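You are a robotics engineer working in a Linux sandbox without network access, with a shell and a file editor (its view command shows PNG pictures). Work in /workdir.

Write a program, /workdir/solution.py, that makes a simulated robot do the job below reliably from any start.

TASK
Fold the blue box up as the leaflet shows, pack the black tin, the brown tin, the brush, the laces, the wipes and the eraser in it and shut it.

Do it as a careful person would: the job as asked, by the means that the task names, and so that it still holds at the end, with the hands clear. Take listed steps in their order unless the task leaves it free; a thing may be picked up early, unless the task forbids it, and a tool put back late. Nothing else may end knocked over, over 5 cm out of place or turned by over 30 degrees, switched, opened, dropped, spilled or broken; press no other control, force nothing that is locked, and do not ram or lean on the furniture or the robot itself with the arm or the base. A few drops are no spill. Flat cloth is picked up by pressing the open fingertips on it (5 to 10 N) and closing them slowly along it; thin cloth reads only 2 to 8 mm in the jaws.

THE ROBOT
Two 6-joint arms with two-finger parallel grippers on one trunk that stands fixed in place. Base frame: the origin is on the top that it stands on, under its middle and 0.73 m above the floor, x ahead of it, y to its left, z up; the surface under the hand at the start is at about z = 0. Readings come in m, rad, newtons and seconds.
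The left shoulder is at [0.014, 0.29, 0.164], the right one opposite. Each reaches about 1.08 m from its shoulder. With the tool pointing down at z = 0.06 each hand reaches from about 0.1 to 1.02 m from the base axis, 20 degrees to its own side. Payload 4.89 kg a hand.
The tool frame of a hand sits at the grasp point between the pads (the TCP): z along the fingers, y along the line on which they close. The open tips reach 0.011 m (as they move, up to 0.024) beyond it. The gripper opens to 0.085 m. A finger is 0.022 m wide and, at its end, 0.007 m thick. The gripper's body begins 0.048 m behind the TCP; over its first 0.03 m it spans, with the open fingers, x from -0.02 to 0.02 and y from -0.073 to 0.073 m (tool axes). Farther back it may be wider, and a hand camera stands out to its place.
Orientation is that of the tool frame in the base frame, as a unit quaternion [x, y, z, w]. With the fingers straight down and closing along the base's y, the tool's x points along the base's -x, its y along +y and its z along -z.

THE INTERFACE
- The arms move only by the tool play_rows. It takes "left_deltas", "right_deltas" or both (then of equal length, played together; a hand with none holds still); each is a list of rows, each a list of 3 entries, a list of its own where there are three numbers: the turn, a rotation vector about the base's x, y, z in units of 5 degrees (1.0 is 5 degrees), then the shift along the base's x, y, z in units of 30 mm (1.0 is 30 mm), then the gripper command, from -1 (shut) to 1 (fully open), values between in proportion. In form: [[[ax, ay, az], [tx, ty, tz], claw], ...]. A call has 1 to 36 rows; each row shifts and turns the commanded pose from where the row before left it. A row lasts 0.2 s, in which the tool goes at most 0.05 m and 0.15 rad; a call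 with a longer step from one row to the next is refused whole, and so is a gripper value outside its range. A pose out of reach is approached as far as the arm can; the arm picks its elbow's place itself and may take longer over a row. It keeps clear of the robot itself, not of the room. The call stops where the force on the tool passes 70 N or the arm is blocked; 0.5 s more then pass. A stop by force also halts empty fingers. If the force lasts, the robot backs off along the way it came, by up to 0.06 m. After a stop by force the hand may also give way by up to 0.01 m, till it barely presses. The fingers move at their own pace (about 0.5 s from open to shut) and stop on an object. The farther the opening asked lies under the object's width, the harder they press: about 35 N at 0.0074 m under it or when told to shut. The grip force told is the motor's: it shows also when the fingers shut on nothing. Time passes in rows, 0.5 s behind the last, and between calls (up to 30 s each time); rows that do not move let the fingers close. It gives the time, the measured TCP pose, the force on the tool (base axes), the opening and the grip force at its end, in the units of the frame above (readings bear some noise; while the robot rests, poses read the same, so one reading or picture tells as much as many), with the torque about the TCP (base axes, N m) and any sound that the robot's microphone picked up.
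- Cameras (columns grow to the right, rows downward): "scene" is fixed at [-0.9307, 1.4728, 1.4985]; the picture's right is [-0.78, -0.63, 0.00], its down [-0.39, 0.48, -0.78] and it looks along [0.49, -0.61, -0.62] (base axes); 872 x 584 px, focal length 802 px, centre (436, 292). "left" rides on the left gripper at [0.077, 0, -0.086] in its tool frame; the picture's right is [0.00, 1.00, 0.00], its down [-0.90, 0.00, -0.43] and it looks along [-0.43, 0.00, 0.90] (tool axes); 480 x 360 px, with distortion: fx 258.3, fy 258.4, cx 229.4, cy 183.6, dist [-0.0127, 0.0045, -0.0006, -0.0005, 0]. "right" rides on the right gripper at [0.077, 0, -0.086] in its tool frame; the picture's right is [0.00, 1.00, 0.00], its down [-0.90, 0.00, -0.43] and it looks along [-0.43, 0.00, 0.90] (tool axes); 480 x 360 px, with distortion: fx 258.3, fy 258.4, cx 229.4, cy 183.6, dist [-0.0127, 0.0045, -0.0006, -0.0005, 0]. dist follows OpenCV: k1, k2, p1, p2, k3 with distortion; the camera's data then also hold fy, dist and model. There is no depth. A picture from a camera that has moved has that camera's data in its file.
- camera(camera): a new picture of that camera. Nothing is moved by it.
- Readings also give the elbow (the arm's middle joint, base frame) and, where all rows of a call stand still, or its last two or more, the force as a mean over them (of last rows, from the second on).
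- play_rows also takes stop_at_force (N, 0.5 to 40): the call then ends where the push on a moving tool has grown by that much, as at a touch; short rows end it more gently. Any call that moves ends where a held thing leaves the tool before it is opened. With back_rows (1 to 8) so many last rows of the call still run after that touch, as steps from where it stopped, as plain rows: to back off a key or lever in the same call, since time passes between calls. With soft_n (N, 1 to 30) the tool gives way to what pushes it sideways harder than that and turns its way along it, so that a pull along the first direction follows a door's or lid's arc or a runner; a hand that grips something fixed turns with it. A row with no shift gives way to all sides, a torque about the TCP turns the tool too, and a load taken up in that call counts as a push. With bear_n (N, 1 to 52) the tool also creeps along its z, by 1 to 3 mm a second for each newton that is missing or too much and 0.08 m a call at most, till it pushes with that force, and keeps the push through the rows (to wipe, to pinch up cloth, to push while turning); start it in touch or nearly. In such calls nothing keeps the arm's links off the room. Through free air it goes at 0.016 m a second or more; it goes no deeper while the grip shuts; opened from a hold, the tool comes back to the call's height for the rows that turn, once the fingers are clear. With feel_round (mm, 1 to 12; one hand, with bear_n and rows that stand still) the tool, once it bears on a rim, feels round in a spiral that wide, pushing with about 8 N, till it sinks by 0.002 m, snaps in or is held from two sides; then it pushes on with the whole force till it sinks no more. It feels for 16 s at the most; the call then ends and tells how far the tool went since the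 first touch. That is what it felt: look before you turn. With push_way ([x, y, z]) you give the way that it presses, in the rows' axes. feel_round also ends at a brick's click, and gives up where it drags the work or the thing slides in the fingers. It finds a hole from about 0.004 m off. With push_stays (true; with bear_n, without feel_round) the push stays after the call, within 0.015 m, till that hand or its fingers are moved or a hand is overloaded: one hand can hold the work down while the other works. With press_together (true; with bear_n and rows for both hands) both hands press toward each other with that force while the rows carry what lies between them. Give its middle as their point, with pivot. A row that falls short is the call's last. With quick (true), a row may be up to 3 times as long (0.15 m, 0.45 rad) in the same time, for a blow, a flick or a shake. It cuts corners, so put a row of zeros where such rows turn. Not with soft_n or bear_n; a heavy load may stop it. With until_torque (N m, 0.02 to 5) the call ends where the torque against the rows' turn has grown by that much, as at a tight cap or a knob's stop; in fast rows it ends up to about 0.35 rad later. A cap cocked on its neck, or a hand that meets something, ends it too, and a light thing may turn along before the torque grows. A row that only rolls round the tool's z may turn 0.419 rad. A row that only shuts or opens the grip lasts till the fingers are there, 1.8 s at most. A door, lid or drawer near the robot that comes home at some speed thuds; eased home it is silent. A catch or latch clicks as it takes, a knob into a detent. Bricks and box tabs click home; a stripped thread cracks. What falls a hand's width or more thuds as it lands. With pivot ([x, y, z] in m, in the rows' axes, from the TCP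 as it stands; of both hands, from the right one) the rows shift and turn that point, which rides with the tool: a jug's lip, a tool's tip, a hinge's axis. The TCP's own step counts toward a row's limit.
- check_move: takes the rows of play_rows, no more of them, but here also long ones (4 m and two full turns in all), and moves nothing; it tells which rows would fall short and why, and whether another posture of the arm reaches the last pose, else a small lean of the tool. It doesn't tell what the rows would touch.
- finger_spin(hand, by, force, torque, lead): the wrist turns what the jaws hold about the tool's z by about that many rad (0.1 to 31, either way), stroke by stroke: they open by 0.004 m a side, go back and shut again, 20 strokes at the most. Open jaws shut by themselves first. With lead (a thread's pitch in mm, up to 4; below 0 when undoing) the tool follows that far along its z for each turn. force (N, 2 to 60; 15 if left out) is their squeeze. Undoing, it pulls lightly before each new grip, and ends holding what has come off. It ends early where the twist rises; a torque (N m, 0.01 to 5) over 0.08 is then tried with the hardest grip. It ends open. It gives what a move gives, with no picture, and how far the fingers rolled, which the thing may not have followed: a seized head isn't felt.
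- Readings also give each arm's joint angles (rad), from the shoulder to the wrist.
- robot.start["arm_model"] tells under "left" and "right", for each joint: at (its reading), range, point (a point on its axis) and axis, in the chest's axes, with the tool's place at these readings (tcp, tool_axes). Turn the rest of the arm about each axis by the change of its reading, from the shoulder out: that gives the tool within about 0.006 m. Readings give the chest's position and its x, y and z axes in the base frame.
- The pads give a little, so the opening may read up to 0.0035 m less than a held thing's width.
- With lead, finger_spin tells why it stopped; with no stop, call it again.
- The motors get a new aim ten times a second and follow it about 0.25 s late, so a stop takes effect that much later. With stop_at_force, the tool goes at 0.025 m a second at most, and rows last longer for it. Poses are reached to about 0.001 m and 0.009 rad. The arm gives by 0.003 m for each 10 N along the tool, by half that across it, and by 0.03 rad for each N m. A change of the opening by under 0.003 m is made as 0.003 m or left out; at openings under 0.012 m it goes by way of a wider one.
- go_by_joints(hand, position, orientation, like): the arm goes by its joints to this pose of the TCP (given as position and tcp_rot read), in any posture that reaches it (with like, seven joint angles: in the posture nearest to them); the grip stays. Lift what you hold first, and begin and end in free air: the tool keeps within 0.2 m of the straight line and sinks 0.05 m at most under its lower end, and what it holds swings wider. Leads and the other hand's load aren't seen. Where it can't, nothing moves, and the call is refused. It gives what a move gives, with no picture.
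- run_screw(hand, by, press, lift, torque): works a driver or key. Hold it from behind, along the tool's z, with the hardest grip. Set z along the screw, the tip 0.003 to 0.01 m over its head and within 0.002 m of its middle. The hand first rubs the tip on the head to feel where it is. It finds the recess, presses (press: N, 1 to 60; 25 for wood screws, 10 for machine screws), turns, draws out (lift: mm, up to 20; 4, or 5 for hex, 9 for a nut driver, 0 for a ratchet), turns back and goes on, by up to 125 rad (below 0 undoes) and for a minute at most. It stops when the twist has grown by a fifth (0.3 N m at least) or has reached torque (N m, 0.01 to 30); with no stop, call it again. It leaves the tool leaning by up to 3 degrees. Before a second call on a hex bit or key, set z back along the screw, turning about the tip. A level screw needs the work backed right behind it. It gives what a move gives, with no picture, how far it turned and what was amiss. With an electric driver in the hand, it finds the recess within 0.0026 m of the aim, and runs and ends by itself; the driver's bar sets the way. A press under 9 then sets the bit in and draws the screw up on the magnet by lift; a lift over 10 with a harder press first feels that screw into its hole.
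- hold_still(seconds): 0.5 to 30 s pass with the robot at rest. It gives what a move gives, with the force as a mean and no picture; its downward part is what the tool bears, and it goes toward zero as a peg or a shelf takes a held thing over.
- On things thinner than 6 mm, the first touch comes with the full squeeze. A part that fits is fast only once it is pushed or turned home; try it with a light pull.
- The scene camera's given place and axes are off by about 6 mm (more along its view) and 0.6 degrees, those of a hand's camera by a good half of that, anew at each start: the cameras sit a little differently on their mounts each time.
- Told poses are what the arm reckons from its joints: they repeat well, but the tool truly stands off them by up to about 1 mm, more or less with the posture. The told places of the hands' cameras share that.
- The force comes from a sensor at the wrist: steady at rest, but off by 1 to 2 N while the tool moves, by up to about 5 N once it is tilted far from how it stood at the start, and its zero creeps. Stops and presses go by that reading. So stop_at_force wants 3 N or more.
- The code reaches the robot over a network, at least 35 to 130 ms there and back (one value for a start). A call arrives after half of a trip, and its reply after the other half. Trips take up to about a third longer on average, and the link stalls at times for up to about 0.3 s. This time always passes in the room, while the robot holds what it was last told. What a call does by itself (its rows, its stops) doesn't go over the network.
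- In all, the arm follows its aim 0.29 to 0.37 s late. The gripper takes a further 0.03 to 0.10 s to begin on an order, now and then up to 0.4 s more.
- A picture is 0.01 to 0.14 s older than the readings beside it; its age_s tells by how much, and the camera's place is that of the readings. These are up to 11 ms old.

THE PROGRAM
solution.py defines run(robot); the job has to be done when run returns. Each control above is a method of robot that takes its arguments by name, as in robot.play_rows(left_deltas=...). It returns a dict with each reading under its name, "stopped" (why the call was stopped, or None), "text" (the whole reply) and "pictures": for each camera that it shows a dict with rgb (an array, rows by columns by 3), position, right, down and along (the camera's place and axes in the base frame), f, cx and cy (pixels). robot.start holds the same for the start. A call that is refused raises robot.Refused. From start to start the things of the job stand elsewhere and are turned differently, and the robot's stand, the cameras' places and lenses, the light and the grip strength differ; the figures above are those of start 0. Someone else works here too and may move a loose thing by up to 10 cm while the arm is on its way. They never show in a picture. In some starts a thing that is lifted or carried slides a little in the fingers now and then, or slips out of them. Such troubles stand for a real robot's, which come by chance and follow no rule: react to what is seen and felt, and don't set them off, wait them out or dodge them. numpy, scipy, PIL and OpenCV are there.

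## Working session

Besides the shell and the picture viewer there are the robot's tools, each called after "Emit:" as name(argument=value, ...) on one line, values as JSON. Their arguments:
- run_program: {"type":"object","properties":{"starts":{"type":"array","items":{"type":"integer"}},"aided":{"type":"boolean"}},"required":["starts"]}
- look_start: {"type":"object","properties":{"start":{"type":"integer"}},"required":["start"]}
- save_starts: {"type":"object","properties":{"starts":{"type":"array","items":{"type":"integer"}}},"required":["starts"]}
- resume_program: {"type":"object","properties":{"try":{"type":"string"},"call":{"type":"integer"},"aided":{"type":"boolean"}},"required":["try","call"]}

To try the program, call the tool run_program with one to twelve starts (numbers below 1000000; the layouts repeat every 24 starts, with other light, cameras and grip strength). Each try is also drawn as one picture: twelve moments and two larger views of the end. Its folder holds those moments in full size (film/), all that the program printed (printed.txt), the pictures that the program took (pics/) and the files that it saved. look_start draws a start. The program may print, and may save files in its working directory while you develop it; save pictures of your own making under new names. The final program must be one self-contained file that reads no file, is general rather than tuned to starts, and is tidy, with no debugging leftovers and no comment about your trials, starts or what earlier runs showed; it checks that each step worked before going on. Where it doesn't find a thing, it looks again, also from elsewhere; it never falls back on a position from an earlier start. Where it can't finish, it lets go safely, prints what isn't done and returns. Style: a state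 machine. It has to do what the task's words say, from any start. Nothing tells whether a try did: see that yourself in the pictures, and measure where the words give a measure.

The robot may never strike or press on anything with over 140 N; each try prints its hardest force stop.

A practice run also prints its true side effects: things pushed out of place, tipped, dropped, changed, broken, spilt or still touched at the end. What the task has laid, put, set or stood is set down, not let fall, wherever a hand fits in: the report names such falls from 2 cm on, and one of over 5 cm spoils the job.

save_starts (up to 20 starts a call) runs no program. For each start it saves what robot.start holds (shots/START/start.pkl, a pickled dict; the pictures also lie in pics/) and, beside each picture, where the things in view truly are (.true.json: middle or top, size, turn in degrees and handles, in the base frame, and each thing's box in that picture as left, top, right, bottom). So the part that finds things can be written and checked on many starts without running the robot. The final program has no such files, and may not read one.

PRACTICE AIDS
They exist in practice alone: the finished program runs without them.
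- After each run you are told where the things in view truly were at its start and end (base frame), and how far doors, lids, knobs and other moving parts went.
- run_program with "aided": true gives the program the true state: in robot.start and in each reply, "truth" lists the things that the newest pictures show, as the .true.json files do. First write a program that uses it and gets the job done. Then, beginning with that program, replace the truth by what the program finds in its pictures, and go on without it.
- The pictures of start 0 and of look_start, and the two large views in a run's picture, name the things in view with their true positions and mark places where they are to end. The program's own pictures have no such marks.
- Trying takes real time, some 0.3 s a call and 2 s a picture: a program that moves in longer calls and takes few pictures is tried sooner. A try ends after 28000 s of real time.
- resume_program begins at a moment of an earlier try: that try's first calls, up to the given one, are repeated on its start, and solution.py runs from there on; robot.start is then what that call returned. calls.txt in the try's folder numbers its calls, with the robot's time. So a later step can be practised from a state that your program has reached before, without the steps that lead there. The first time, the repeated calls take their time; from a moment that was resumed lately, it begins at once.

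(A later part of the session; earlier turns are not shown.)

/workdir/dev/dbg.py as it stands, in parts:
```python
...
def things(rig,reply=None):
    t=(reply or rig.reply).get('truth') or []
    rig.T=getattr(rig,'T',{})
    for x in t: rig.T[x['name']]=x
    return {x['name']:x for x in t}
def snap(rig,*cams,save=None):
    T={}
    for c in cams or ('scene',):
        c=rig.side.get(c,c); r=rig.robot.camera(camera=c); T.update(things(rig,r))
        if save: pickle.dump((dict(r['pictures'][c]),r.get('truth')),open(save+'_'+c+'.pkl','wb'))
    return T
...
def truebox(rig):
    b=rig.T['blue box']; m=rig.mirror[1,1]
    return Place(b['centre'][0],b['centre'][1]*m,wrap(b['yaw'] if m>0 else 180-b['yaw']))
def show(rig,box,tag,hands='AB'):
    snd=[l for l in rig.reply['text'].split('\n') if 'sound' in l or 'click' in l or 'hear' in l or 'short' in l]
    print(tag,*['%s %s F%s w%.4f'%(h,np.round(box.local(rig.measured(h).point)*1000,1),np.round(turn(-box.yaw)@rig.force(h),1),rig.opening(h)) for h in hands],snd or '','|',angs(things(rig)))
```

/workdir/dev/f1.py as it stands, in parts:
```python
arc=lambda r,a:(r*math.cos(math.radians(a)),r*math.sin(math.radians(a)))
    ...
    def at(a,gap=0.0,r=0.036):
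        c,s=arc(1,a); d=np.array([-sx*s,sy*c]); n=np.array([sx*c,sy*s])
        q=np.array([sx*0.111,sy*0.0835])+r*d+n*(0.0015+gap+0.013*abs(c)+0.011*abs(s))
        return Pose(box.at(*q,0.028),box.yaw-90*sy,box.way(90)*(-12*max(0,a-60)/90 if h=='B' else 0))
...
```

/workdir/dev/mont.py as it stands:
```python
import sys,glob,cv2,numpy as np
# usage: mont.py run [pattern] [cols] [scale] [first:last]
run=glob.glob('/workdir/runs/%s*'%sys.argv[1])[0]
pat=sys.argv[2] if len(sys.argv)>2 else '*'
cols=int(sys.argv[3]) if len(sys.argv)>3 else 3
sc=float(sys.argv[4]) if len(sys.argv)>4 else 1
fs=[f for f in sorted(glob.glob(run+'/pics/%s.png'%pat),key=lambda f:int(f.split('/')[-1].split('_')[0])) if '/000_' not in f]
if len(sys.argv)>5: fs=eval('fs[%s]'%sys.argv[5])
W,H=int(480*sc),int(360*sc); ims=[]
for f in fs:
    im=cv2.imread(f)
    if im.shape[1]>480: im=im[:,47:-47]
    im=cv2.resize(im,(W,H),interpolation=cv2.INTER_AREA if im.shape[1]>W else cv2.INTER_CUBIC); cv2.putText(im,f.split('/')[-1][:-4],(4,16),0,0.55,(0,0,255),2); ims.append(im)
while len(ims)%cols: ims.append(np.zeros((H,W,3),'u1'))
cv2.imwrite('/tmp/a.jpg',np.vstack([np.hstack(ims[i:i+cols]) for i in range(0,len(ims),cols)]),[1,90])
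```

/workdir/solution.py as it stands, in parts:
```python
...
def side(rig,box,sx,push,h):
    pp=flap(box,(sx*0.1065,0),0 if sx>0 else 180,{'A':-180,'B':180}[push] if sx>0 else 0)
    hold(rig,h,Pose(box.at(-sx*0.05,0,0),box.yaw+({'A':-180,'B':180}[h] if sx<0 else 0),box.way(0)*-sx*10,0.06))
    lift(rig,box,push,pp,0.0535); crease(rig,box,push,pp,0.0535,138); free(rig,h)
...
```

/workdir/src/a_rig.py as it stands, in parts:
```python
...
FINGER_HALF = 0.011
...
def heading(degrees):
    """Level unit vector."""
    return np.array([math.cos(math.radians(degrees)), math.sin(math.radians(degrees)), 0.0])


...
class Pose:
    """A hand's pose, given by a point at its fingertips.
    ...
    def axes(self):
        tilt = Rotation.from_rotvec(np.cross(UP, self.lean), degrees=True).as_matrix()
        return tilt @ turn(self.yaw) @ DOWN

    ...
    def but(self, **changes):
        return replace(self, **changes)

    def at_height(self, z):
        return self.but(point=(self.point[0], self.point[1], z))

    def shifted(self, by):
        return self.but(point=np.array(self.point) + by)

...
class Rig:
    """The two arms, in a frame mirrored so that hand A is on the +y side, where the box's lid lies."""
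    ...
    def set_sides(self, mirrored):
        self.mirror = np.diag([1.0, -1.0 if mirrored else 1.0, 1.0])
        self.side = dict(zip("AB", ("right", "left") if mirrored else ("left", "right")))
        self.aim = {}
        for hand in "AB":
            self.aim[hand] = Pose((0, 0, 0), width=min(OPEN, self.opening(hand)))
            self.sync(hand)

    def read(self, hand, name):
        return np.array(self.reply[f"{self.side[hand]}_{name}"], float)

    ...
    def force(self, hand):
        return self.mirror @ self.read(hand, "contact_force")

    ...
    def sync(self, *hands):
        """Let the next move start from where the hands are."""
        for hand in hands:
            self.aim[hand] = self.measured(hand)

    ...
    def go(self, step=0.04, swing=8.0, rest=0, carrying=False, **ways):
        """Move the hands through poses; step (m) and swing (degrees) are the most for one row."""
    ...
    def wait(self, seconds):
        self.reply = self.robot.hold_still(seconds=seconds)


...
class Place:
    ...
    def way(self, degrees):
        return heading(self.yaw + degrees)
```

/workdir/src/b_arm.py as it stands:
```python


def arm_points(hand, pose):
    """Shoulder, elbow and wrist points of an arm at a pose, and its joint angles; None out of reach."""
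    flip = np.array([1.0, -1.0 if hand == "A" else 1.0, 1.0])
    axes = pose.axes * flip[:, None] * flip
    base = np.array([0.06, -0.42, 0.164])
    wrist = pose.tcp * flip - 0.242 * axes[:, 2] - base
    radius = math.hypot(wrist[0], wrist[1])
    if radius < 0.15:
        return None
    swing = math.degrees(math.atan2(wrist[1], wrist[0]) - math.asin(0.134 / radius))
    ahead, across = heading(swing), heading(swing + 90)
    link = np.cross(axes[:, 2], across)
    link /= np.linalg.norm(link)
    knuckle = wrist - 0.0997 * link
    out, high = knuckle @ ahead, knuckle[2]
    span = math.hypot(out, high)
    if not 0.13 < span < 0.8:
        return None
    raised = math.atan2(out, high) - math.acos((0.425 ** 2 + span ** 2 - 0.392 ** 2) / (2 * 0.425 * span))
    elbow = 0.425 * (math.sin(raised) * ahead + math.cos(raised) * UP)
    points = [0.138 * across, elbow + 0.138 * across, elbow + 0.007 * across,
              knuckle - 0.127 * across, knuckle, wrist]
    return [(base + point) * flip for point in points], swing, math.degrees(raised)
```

```bash
cd /workdir && tail -34 runs/046_start1/calls.txt | tr '\n' ';'; cat > dev/e45.py <<'EOF'
def run(robot):
    rig=Rig(robot,True); snap(rig); box=truebox(rig)
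    def S(tag): rig.T={}; snap(rig,'scene','B'); show(rig,box,tag)
    rig.aim['B']=rig.aim['B'].but(width=0); rig.aim['A']=rig.aim['A'].but(width=0)
    W=0.075
    def h(a,s=0.068,w=W):
        c,n=arc(1,a)
        return Pose(box.at(0,0.0865-s*n+0.002*c,0.0545+s*c+0.002*n),box.yaw,box.way(90)*33,w,(0,-w/2))
    b=lambda y,z,l=3:Pose(box.at(0.0,y,z),box.yaw+90,box.way(90)*-l,0.0,(-FINGER_HALF,0))
    rig.go(B=b(-0.125,0.07))
    rig.go(A=[h(72,0.13-w*0.5,w) for w in (0,0.015,0.03,0.045,0.06,0.075)]+[h(73)],step=0.01,rest=1); S('open')
    rig.go(B=[b(-0.105,0.07),b(-0.09,0.066),b(-0.078,0.061),b(-0.075,0.06)],step=0.005,rest=2); S('pushed')
    q=rig.aim['A']
    rig.go(A=q.shifted((0,0,-0.005)),step=0.003,rest=2); S('-5')
    rig.go(A=q.shifted((0,0,-0.010)),B=b(-0.078,0.06),step=0.003,rest=2); S('-10')
    rig.go(A=q.shifted((0,0,-0.014)),B=b(-0.081,0.06),step=0.003,rest=2); S('-14')
    rig.go(B=[b(-0.10,0.07),b(-0.11,0.12)],step=0.01); S('away')
    t=lambda z:Pose(box.at(0,-0.055,z),box.yaw+90,box.way(90)*-3,0.0)
    rig.go(B=[t(0.12),t(0.09)])
    for z in (0.075,0.066,0.06,0.056,0.053):
        rig.go(B=t(z),step=0.004,rest=2); print(rig.reply.get('heard')); show(rig,box,z,'B')
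        if rig.force('B')[2]>12: break
    rig.wait(5); S('home')
    rig.go(A=rig.aim['A'].shifted(-rig.aim['A'].axes[:,2]*0.08),B=t(0.13));  S('off')
    rig.wait(10); S('off10')
    rig.wait(30); S('off40')
EOF
cat src/a_rig.py dev/dbg.py dev/f1.py dev/e45.py > solution.py
```

```text
264 507.6 s camera;265 507.7 s camera;266 510.8 s play_rows;267 514.9 s play_rows;268 515.0 s camera;269 515.1 s camera;270 517.4 s play_rows;271 517.5 s camera;272 517.6 s camera;273 519.1 s play_rows;274 522.5 s play_rows;275 524.8 s play_rows;276 524.9 s camera;277 525.0 s camera;278 526.9 s play_rows;279 527.0 s camera;280 527.1 s camera;281 528.8 s play_rows;282 528.9 s camera;283 529.0 s camera;284 532.2 s play_rows;285 532.3 s camera;286 532.5 s camera;287 534.1 s play_rows;288 534.2 s camera;289 534.3 s camera;290 536.0 s play_rows;291 536.1 s camera;292 536.2 s camera;293 538.7 s play_rows;294 538.8 s camera;295 538.9 s camera;296 540.2 s play_rows;297 541.9 s play_rows;
```

Emit:
resume_program(try="046_start1", call=277, aided=true)

```text
start 1: the program ran to its end; ended at 600 s after 39 calls; force stops 0; side effects: none; picture: runs/049_start1/film.png
truly, at the start (base frame, m): blue box middle [0.233, -0.122, 0.002], turned -172.0 degrees; black tin middle [0.279, 0.171, 0.011], turned -30.0 degrees; blue box inside top [0.233, -0.124, 0.003], turned -172.0 degrees; brown tin middle [0.19, 0.247, 0.011], turned 170.0 degrees; brush middle [0.269, 0.328, 0.012], turned 156.0 degrees; laces middle [0.019, 0.128, 0.009], turned 82.0 degrees; wipes middle [0.153, 0.163, 0.01], turned -164.0 degrees; eraser middle [0.381, 0.14, 0.009], turned -50.0 degrees; blue box left front ear middle [0.349, 0.007, 0.002], turned to -0.0 degrees (shut 90.0,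 open 0.0); blue box left side middle [0.365, -0.104, 0.002], turned to 0.0 degrees (shut 90.0, open 0.0); blue box left back ear middle [0.38, -0.216, 0.002], turned to 0.0 degrees (shut 90.0, open 0.0); blue box front wall middle [0.218, -0.01, 0.002], turned to -0.0 degrees (shut 90.0, open 0.0); blue box wall top middle [0.214, 0.02, 0.002], turned to -0.0 degrees (shut 90.0, open 0.0); blue box inner wall middle [0.21, 0.049, 0.002], turned to -0.0 degrees (shut 90.0, open 0.0); blue box back wall middle [0.248, -0.234, 0.002], turned to -0.0 degrees (shut 90.0, open 0.0)
truly, at the end (base frame, m): black tin middle [0.274, 0.24, 0.011], turned -24.0 degrees; brown tin middle [0.19, 0.278, 0.011], turned 159.0 degrees; brush middle [0.269, 0.328, 0.012], turned 156.0 degrees; laces middle [0.019, 0.128, 0.009], turned 82.0 degrees; wipes middle [0.151, 0.23, 0.01], turned -177.0 degrees; eraser middle [0.385, 0.146, 0.009], turned -63.0 degrees; blue box back wall middle [0.255, 0.032, 0.028], turned to 87.7 degrees (shut 90.0, open 0.0); blue box wall top middle [0.246, 0.202, 0.055], turned to 75.5 degrees (shut 90.0, open 0.0); blue box lid middle [0.251, 0.112, 0.053], turned to 93.5 degrees (shut 90.0, open 0.0); blue box inner wall middle [0.247, 0.199, 0.03], turned to 103.5 degrees (shut 90.0, open 0.0); blue box lid flap middle [0.247, 0.194, 0.029], turned to 86.4 degrees (shut 90.0, open 0.0); blue box front wall middle [0.246, 0.206, 0.028], turned to 89.7 degrees (shut 90.0, open 0.0); blue box right front ear middle [0.169, 0.199, 0.028], turned to 89.6 degrees (shut 90.0, open 0.0); blue box right lid wing middle [0.148, 0.11, 0.032], turned to 88.9 degrees (shut 90.0, open 0.0); blue box left lid wing middle [0.352, 0.12, 0.032], turned to 90.8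 degrees (shut 90.0, open 0.0); blue box right side middle [0.144, 0.114, 0.028], turned to 89.5 degrees (shut 90.0, open 0.0)
truly, parts that move: blue box left front ear turns from 90 (shut) to 0 (open) degrees: -0 at the start, -0 to -0 on the way, -0 at the end; blue box left side turns from 90 (shut) to 0 (open) degrees: 0 at the start, 0 to 88.7 on the way, 88.7 at the end; blue box left back ear turns from 90 (shut) to 0 (open) degrees: 0 at the start, 0 to 89.6 on the way, 89.6 at the end; blue box front wall turns from 90 (shut) to 0 (open) degrees: -0 at the start, -0 to 90.2 on the way, 89.7 at the end; blue box wall top turns from 90 (shut) to 0 (open) degrees: -0 at the start, -0 to 77.1 on the way, 75.5 at the end; blue box inner wall turns from 90 (shut) to 0 (open) degrees: -0 at the start, -0 to 103.5 on the way, 103.5 at the end; blue box back wall turns from 90 (shut) to 0 (open) degrees: -0 at the start, -0 to 90.5 on the way, 87.7 at the end; blue box lid flap turns from 90 (shut) to 0 (open) degrees: 57.8 at the start, 57.8 to 92.2 on the way, 86.4 at the end
 12.8] w0.0792 B [ -0.2 -75.5  60.4] F[-0.3  1.2 -0.3] w0.0000  | box [0.25, 0.12, 0.002] -177.0 0 BW:86.2 FW:89.6 IW:103.5 LBE:89.3 LW:91.6 LID:78.2 FLAP:92 RW:89.4 WT:75.5
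-10 A [ 0.  22.1 69.4] F[-0.1  1.  11.6] w0.0781 B [ -0.5 -78.5  60.2] F[-0.1  1.4  0. ] w0.0000  | box [0.25, 0.12, 0.002] -177.0 0 BW:87 FW:89.6 IW:103.5 LBE:89.4 LW:91.1 LID:84.1 FLAP:92.2 RW:89.4 WT:75.5
-14 A [ 0.4 21.9 66.7] F[ 0.3  0.9 13.6] w0.0773 B [ -0.8 -81.9  60.2] F[-0.6  1.1  0.2] w0.0000  | box [0.25, 0.12, 0.001] -177.0 0 BW:87.2 FW:89.6 IW:103.5 LBE:89.4 LW:91.1 LID:86.8 FLAP:91.2 RW:89.4 WT:75.5
away A [ 0.4 21.8 66.7] F[ 0.6  0.6 13.7] w0.0773 B [  -1.2 -110.9  119.9] F[-0.6  0.7  0.6] w0.0000  | box [0.25, 0.12, 0.002] -177.0 0 BW:87.2 FW:89.6 IW:103.5 LBE:89.4 LW:91.1 LID:86.9 FLAP:91.1 RW:89.4 WT:75.5
None
0.075 B [ -0.8 -55.5  75.2] F[-0.4  1.5  0.6] w0.0000  | box [0.25, 0.12, 0.002] -177.0 0 BW:87.2 FW:89.6 IW:103.5 LBE:89.4 LW:91.1 LID:87 FLAP:91.1 RW:89.4 WT:75.5
None
0.066 B [ -0.5 -55.2  66. ] F[-0.1  0.6  0.9] w0.0000  | box [0.25, 0.12, 0.002] -177.0 0 BW:87.3 FW:89.7 IW:103.5 LBE:89.4 LW:91.1 LID:89.1 FLAP:89.9 RW:89.2 WT:75.5
None
0.06 B [ -0.1 -55.   60.5] F[0.4 1.1 2.1] w0.0000  | box [0.25, 0.12, 0.002] -177.0 0 BW:87.5 FW:89.7 IW:103.5 LBE:89.5 LW:90.9 LID:90.9 FLAP:88.6 RW:89 WT:75.5
None
0.056 B [ -0.2 -55.3  56.8] F[-0.2  1.1  1.6] w0.0000  | box [0.25, 0.12, 0.002] -177.0 0 BW:87.6 FW:89.7 IW:103.5 LBE:89.6 LW:90.9 LID:92.2 FLAP:87.5 RW:88.9 WT:75.5
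None
0.053 B [ -0.2 -55.1  53.4] F[0.1 0.9 1.5] w0.0000  | box [0.251, 0.12, 0.002] -177.0 0 BW:87.7 FW:89.7 IW:103.5 LBE:89.6 LW:90.8 LID:93.4 FLAP:86.4 RW:88.9 WT:75.5
home A [ 0.3 22.  67.4] F[ 0.4 -0.8  8.2] w0.0773 B [ -0.3 -55.1  53.2] F[-0.   0.8  0.9] w0.0000  | box [0.251, 0.119, 0.002] -177.0 0 BW:87.7 FW:89.7 IW:103.5 LBE:89.6 LW:90.8 LID:93.4 FLAP:86.4 RW:88.9 WT:75.5
off A [ -0.2  64.9 132.6] F[-0.6  0.2  1.3] w0.0747 B [ -0.2 -55.1 129.8] F[0.6 0.6 0.1] w0.0000  | box [0.25, 0.119, 0.002] -177.0 0 BW:87.7 FW:89.7 IW:103.5 LBE:89.6 LW:90.8 LID:93.5 FLAP:86.4 RW:88.9 WT:75.5
off10 A [ -0.1  64.6 133. ] F[-0.4  0.1  1.4] w0.0740 B [  0. -55. 130.] F[0.6 0.6 0.2] w0.0000  | box [0.25, 0.119, 0.002] -177.0 0 BW:87.7 FW:89.7 IW:103.5 LBE:89.6 LW:90.8 LID:93.5 FLAP:86.4 RW:88.9 WT:75.5
off40 A [ -0.1  64.6 133. ] F[-0.5  0.4  1.4] w0.0740 B [  0. -55. 130.] F[0.7 0.6 0.2] w0.0000  | box [0.25, 0.119, 0.002] -177.0 0 BW:87.7 FW:89.7 IW:103.5 LBE:89.6 LW:90.8 LID:93.5 FLAP:86.4 RW:88.9 WT:75.5
```

```bash
cd /workdir && head -3 runs/049_start1/printed.txt | cut -c1-330
python dev/mont.py 049 '*' 2 1.3 -2:
```

```text
open A [ 0.5 21.6 78.1] F[ 1.6 -1.3  5.4] w0.0781 B [   0.2 -125.2   70. ] F[0.3 1.6 0.9] w0.0000  | box [0.25, 0.12, 0.002] -177.0 0 BW:86.2 FW:89.7 IW:103.4 LBE:89.3 LW:91.7 LID:77.7 FLAP:57.9 RW:89.4 WT:75.5
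pushed A [ 0.4 22.  78. ] F[0.7 0.9 5.9] w0.0781 B [ -0.3 -75.8  60.3] F[-0.9 -0.8 -0.2] w0.0000  | box [0.25, 0.12, 0.002] -177.0 0 BW:86.1 FW:89.7 LBE:89.3 LW:91.6 LID:77.6 FLAP:92.2 RW:89.4 RS:88.8 WT:75.5
-5 A [ 0.3 22.2 76.4] F[-1.6  0.3 12.8] w0.0792 B [ -0.2 -75.5  60.4] F[-0.3  1.2 -0.3] w0.0000  | box [0.25, 0.12, 0.002] -177.0 0 BW:86.2 FW:89.6 IW:103.5 LBE:89.3 LW:91.6 LID:78.2 FLAP:92 RW:89.4 WT:75.5
```

View /tmp/a.jpg

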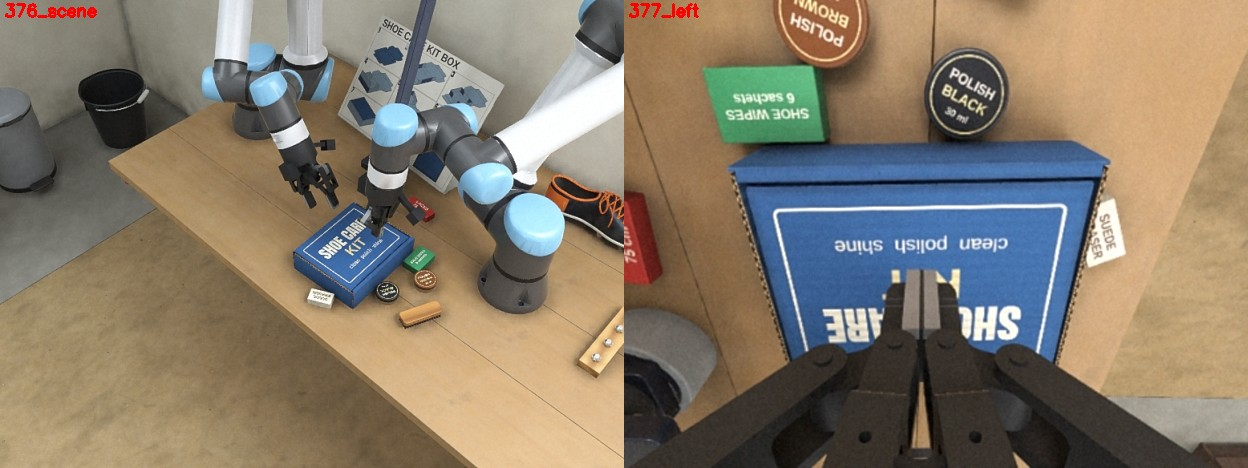

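```bash
cd /workdir && PYTHONPATH=dev python dev/layouts.py && python - <<'EOF'
import cv2,numpy as np
ims=[]
for s in range(24):
    im=cv2.imread('/workdir/shots/%d/pics/000_scene.png'%s); im=cv2.resize(im,(330,221),interpolation=cv2.INTER_AREA); cv2.putText(im,str(s),(4,18),0,0.6,(0,0,255),2); ims.append(im)
cv2.imwrite('/tmp/b.jpg',np.vstack([np.hstack(ims[i:i+5]+[np.zeros_like(ims[0])]*(5-len(ims[i:i+5]))) for i in range(0,24,5)]),[1,88])
EOF
```

```text
Traceback (most recent call last):
  File "/workdir/dev/layouts.py", line 1, in <module>
    import json,glob,numpy as np,cv2,pickle
ModuleNotFoundError: No module named 'cv2'
```

View /tmp/a.png

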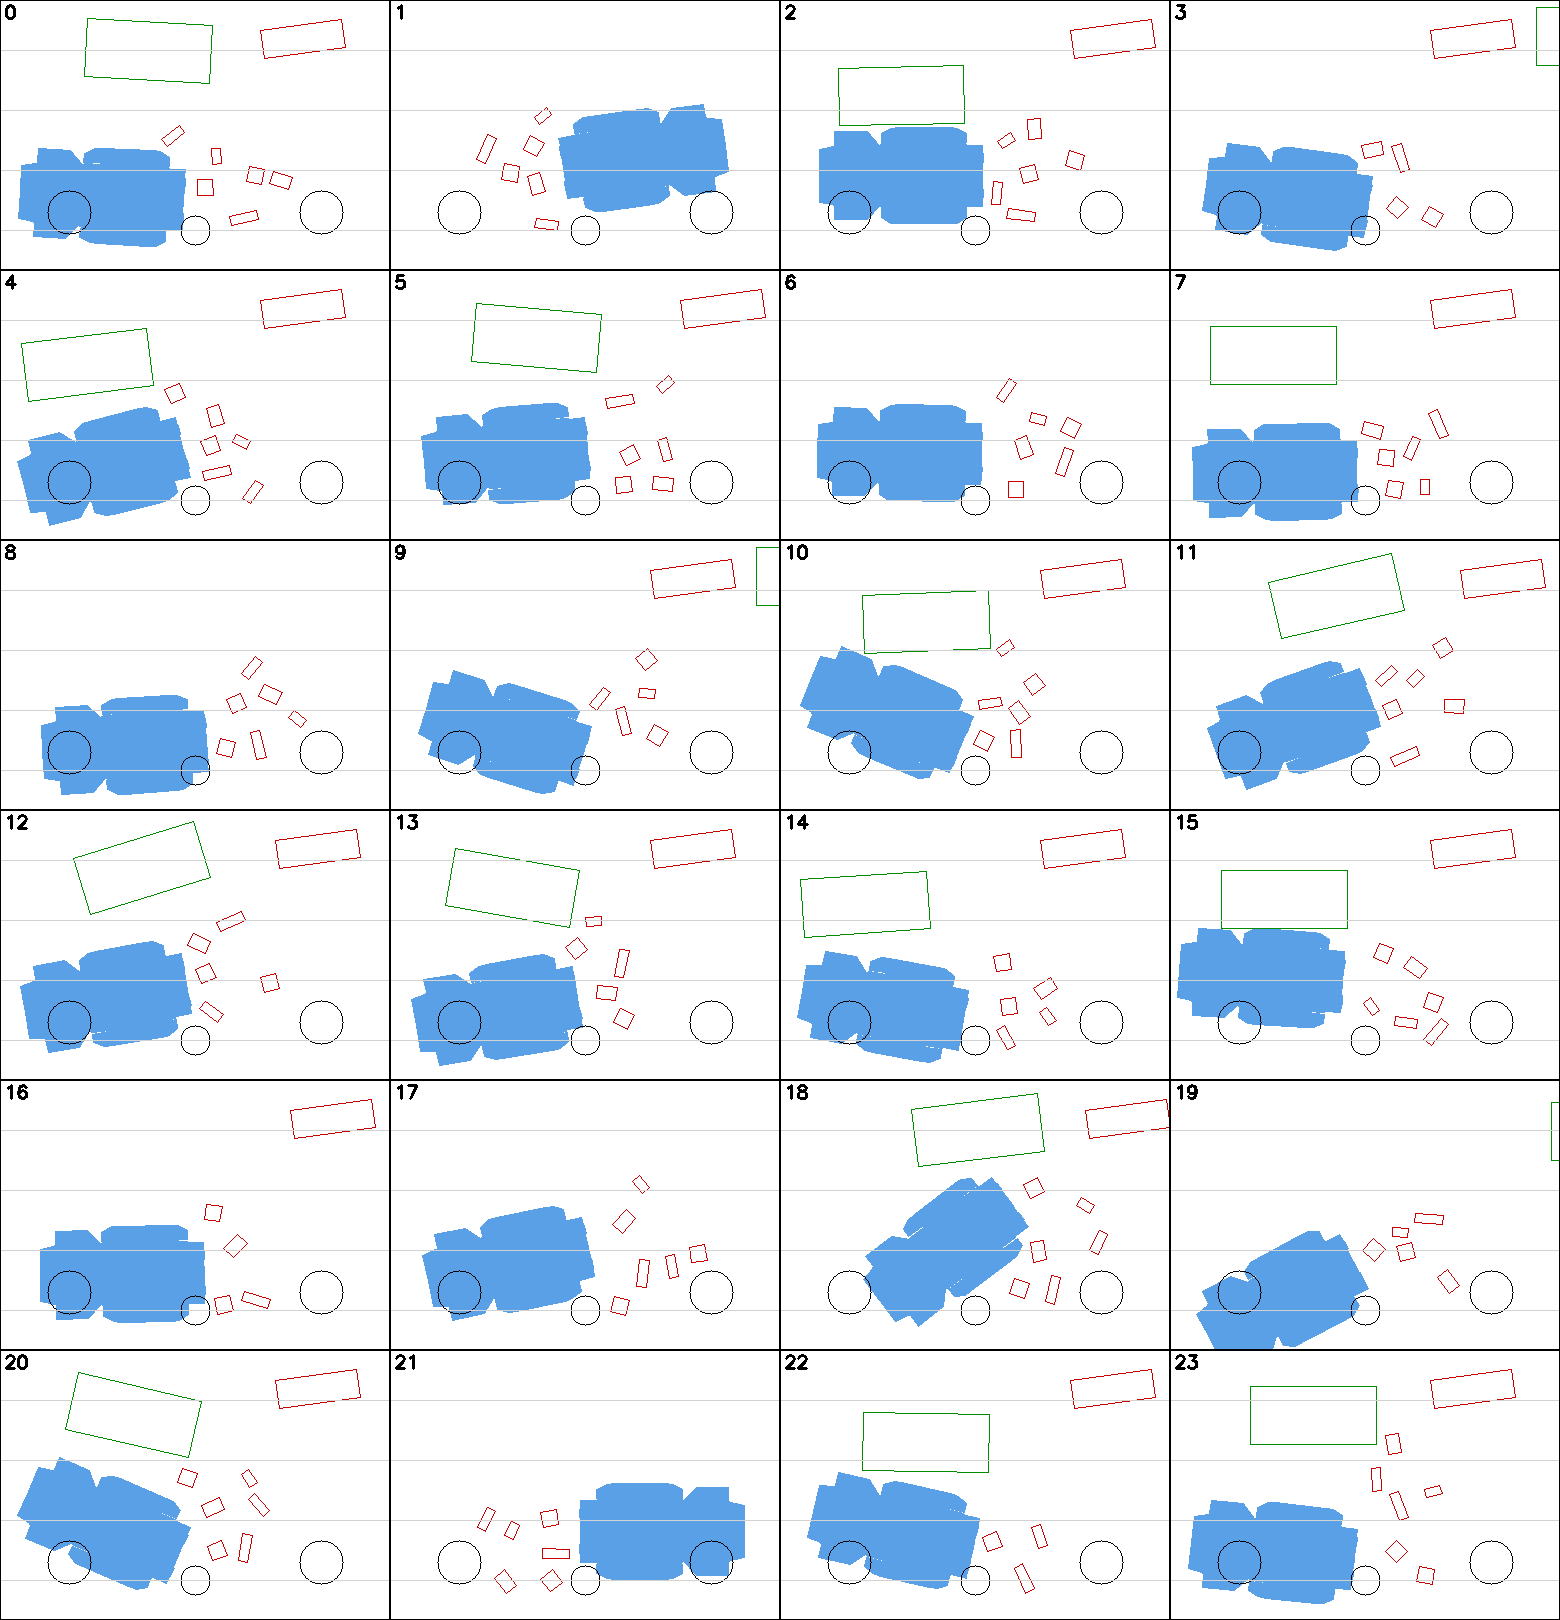

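View /tmp/b.jpg

```text
The path /tmp/b.jpg does not exist. Please provide a valid path.
```

```bash
cd /workdir && echo $PYTHONPATH; python - <<'EOF'
import cv2,numpy as np
ims=[]
for s in range(24):
    im=cv2.imread('/workdir/shots/%d/pics/000_scene.png'%s); im=cv2.resize(im,(330,221),interpolation=cv2.INTER_AREA); cv2.putText(im,str(s),(4,18),0,0.6,(0,0,255),2); ims.append(im)
cv2.imwrite('/tmp/b.jpg',np.vstack([np.hstack(ims[i:i+5]+[np.zeros_like(ims[0])]*(5-len(ims[i:i+5]))) for i in range(0,24,5)]),[1,88])
import pickle
for s in range(24):
    d=pickle.load(open('/workdir/shots/%d/start.pkl'%s,'rb'))
    print(s,np.round(d['left_position'],2),np.round(d['right_position'],2),np.round(d['left_tcp_rot'],2),np.round(d['right_tcp_rot'],2),np.round(d['pictures']['scene']['position'],1), d['chest position'] if 'chest position' in d else '')
EOF
```

```text
0 [0.55 0.11 0.31] [ 0.49 -0.27  0.29] [0. 1. 0. 0.] [0. 1. 0. 0.] [-0.9  1.5  1.5] [-0.0001, -0.0, 0.164]
1 [0.53 0.58 0.31] [0.47 0.02 0.29] [0. 1. 0. 0.] [0. 1. 0. 0.] [1.  0.7 1.1] [0.0, -0.0001, 0.1641]
2 [0.55 0.11 0.34] [ 0.45 -0.41  0.26] [-0.  1.  0. -0.] [ 0.  1. -0.  0.] [-0.1 -0.   0.8] [0.0, -0.0003, 0.164]
3 [0.56 0.06 0.27] [ 0.48 -0.49  0.34] [-0.  1.  0.  0.] [0. 1. 0. 0.] [-0.4 -0.7  0.8] [0.0, 0.0001, 0.1639]
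4 [0.59 0.3  0.31] [ 0.54 -0.17  0.28] [0. 1. 0. 0.] [0. 1. 0. 0.] [-0.6  1.1  0.8] [-0.0, 0.0002, 0.1641]
5 [ 0.47 -0.02  0.27] [ 0.57 -0.47  0.3 ] [0. 1. 0. 0.] [-0.  1.  0.  0.] [-0.4 -0.6  0.8] [-0.0, 0.0001, 0.1641]
6 [0.56 0.05 0.29] [ 0.32 -0.74  0.32] [0. 1. 0. 0.] [0. 1. 0. 0.] [-1.3  1.3  1.4] [-0.0001, 0.0002, 0.164]
7 [0.62 0.19 0.23] [ 0.53 -0.36  0.32] [0. 1. 0. 0.] [ 0.  1. -0. -0.] [-0.2  0.6  1. ] [0.0002, -0.0001, 0.1639]
8 [ 0.47 -0.07  0.26] [ 0.3  -0.78  0.26] [ 0.  1. -0.  0.] [0. 1. 0. 0.] [-0.6  0.4  0.7] [-0.0, 0.0001, 0.1641]
9 [0.56 0.07 0.34] [ 0.63 -0.46  0.23] [0. 1. 0. 0.] [-0.  1.  0. -0.] [-0.5  0.8  1.2] [0.0, 0.0001, 0.1642]
10 [0.53 0.19 0.3 ] [ 0.5  -0.26  0.34] [0. 1. 0. 0.] [0. 1. 0. 0.] [-0.  -0.1  1.1] [0.0, -0.0, 0.164]
11 [0.56 0.07 0.24] [ 0.44 -0.4   0.25] [ 0.  1.  0. -0.] [-0.  1. -0.  0.] [-0.7  0.7  0.8] [-0.0, -0.0001, 0.1639]
12 [0.49 0.27 0.25] [ 0.61 -0.27  0.31] [0. 1. 0. 0.] [0. 1. 0. 0.] [-1.8  1.6  1.5] [0.0, 0.0001, 0.1642]
13 [0.5  0.25 0.25] [ 0.63 -0.24  0.31] [0. 1. 0. 0.] [ 0.  1. -0.  0.] [-0.3 -0.4  0.8] [0.0001, -0.0, 0.164]
14 [0.59 0.27 0.27] [ 0.57 -0.26  0.29] [0. 1. 0. 0.] [0. 1. 0. 0.] [-0.4  0.7  0.8] [0.0, 0.0, 0.1638]
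15 [0.61 0.23 0.29] [ 0.5  -0.25  0.24] [0. 1. 0. 0.] [-0.  1.  0. -0.] [-0.1  0.   0.8] [-0.0001, -0.0, 0.1641]
16 [0.55 0.09 0.29] [ 0.61 -0.53  0.33] [ 0.  1.  0. -0.] [0. 1. 0. 0.] [-0.7 -0.9  1.5] [0.0003, -0.0, 0.1641]
17 [0.56 0.01 0.32] [ 0.29 -0.74  0.27] [0. 1. 0. 0.] [0. 1. 0. 0.] [-0.1 -0.   0.8] [0.0001, 0.0001, 0.164]
18 [ 0.56 -0.01  0.34] [ 0.44 -0.5   0.31] [0. 1. 0. 0.] [-0.  1.  0. -0.] [-0.5  1.2  1.1] [0.0, -0.0, 0.1638]
19 [0.56 0.06 0.34] [ 0.36 -0.72  0.33] [0. 1. 0. 0.] [0. 1. 0. 0.] [-1.2 -1.4  1.6] [-0.0001, -0.0001, 0.164]
20 [0.53 0.18 0.32] [ 0.53 -0.18  0.26] [ 0.  1.  0. -0.] [0. 1. 0. 0.] [-0.1 -0.1  1. ] [0.0001, -0.0, 0.164]
21 [0.39 0.56 0.26] [0.47 0.02 0.3 ] [0. 1. 0. 0.] [0. 1. 0. 0.] [ 0.2 -0.8  0.8] [-0.0, 0.0, 0.1641]
22 [0.64 0.06 0.24] [ 0.53 -0.36  0.33] [-0.  1.  0.  0.] [0. 1. 0. 0.] [-0.7  1.5  0.6] [-0.0001, 0.0001, 0.1643]
23 [0.57 0.19 0.32] [ 0.58 -0.24  0.3 ] [ 0.  1. -0.  0.] [0. 1. 0. 0.] [-0.6  1.2  1.4] [-0.0, -0.0001, 0.164]
```

View /tmp/b.jpg

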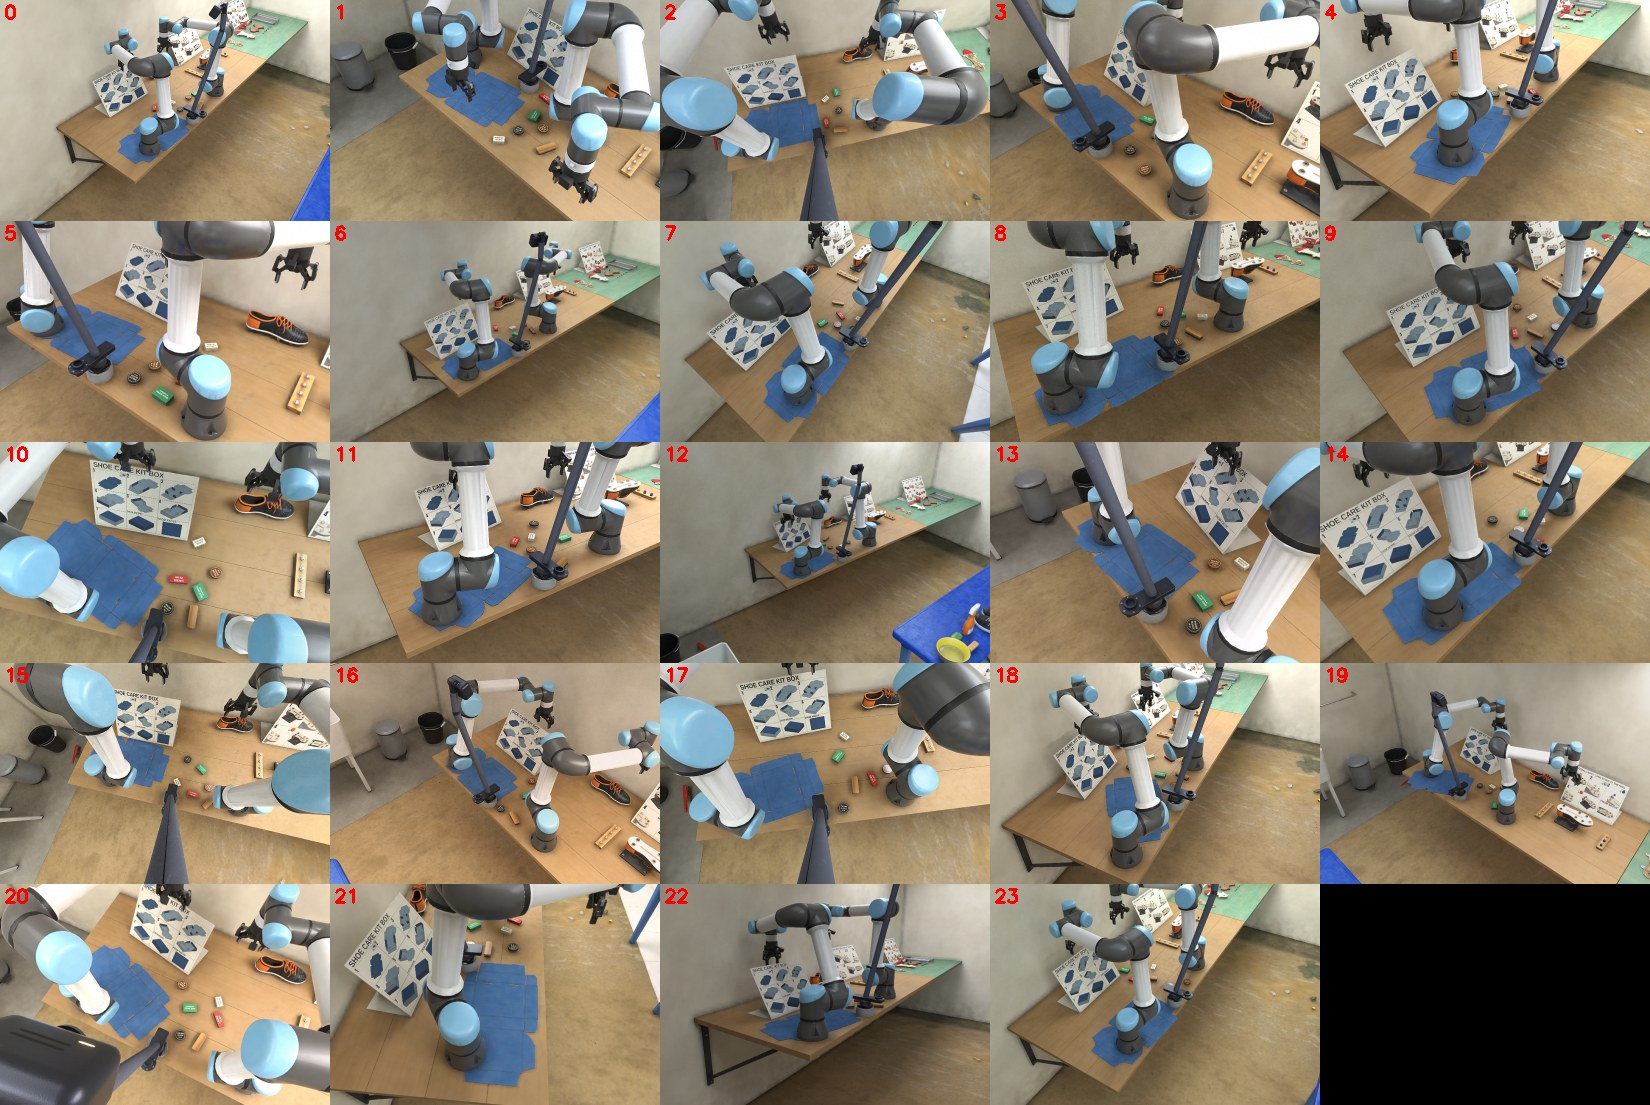

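```bash
cd /workdir
cat > dev/s1.py <<'EOF'
def eye(at,yaw,tilt,width=0.0):
    p=Pose(at,yaw,heading(yaw)*tilt,width)
    return p.but(point=np.array(at)-p.axes@(np.array([0.077,0,-0.086])-p.lever))
VIEWS=[dict(A=eye((.24,.22,.40),-90,15),B=eye((.27,-.30,.44),90,15)),
       dict(A=eye((.29,.28,.42),0,0),B=eye((.2,-.08,.36),90,15)),
       dict(A=eye((.38,.36,.46),-90,20),B=eye((.33,.05,.35),180,0)),
       dict(B=eye((.27,-.3,.42),0,0))]
def run(robot):
    rig=Rig(robot); out=[]
    def shoot(hands):
        for h in hands:
            r=robot.camera(camera=rig.side[h]); rig.reply=r
            out.append(dict(side=rig.side[h],pic=dict(r['pictures'][rig.side[h]]),truth=r.get('truth'),pos=r[rig.side[h]+'_position'],rot=r[rig.side[h]+'_tcp_rot'],width=r[rig.side[h]+'_grip_width'])); things(rig)
    def mv(**k):
        rig.go(**k); 
        if 'reach' in rig.reply['text']: print([l for l in rig.reply['text'].split('\n') if 'reach' in l]); rig.sync('A','B')
    things(rig)
    mv(**{h:rig.aim[h].at_height(0.36) for h in 'AB'})
    mv(A=eye((.36,.2,.5),0,25),B=eye((.36,-.2,.5),0,25)); shoot('AB')
    rig.set_sides(rig.T['blue box']['centre'][1]<0)
    for v in VIEWS:
        if 'A' not in v: mv(B=eye((.3,-.1,.4),90,0))
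        mv(**v); shoot(v)
    pickle.dump((out,rig.T),open('survey.pkl','wb'))
EOF
cat src/a_rig.py src/b_arm.py dev/dbg.py dev/s1.py > solution.py; python - <<'EOF'
exec(open('/workdir/solution.py').read())
for v in VIEWS+[dict(A=eye((.36,.2,.5),0,25))]:
    for h,p in v.items():
        pts,sw,r=arm_points(h,p); print(h,p.point,'elbow',pts[1],pts[2],'wrist',pts[-1],sw)
EOF
```

```text
A [0.24   0.1741 0.2739] elbow [-0.1458  0.4075  0.5604] [-0.0642  0.51    0.5604] wrist [0.24   0.1052 0.5308] 38.546755959098036
B [ 0.27   -0.2541  0.3139] elbow [-0.1814 -0.3726  0.537 ] [-0.1302 -0.4931  0.537 ] wrist [ 0.27   -0.1852  0.5708] 23.007411895919535
A [0.367  0.28   0.3101] elbow [-0.1237  0.2855  0.5485] [-0.1212  0.4165  0.5485] wrist [0.367 0.28  0.576] 1.114911014909682
B [ 0.2    -0.0341  0.2339] elbow [-0.0691 -0.365   0.5882] [ 0.0402 -0.4373  0.5882] wrist [0.2    0.0348 0.4908] 56.53143488791459
A [0.38   0.3252 0.3304] elbow [-0.1056  0.3062  0.5631] [-0.0853  0.4357  0.5631] wrist [0.38   0.2343 0.5803] 8.894710136733844
B [0.253  0.05   0.2401] elbow [-0.0449 -0.33    0.5889] [ 0.0589 -0.41    0.5889] wrist [0.253 0.05  0.506] 52.38320408572967
B [ 0.347  -0.3     0.3101] elbow [-0.1417 -0.2719  0.5342] [-0.1481 -0.4027  0.5342] wrist [ 0.347 -0.3    0.576] -2.8251780149367467
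A [0.3833 0.2    0.3679] elbow [0.0257 0.2861 0.5889] [0.0504 0.4147 0.5889] wrist [0.4957 0.2    0.6088] 10.855979547635343
```

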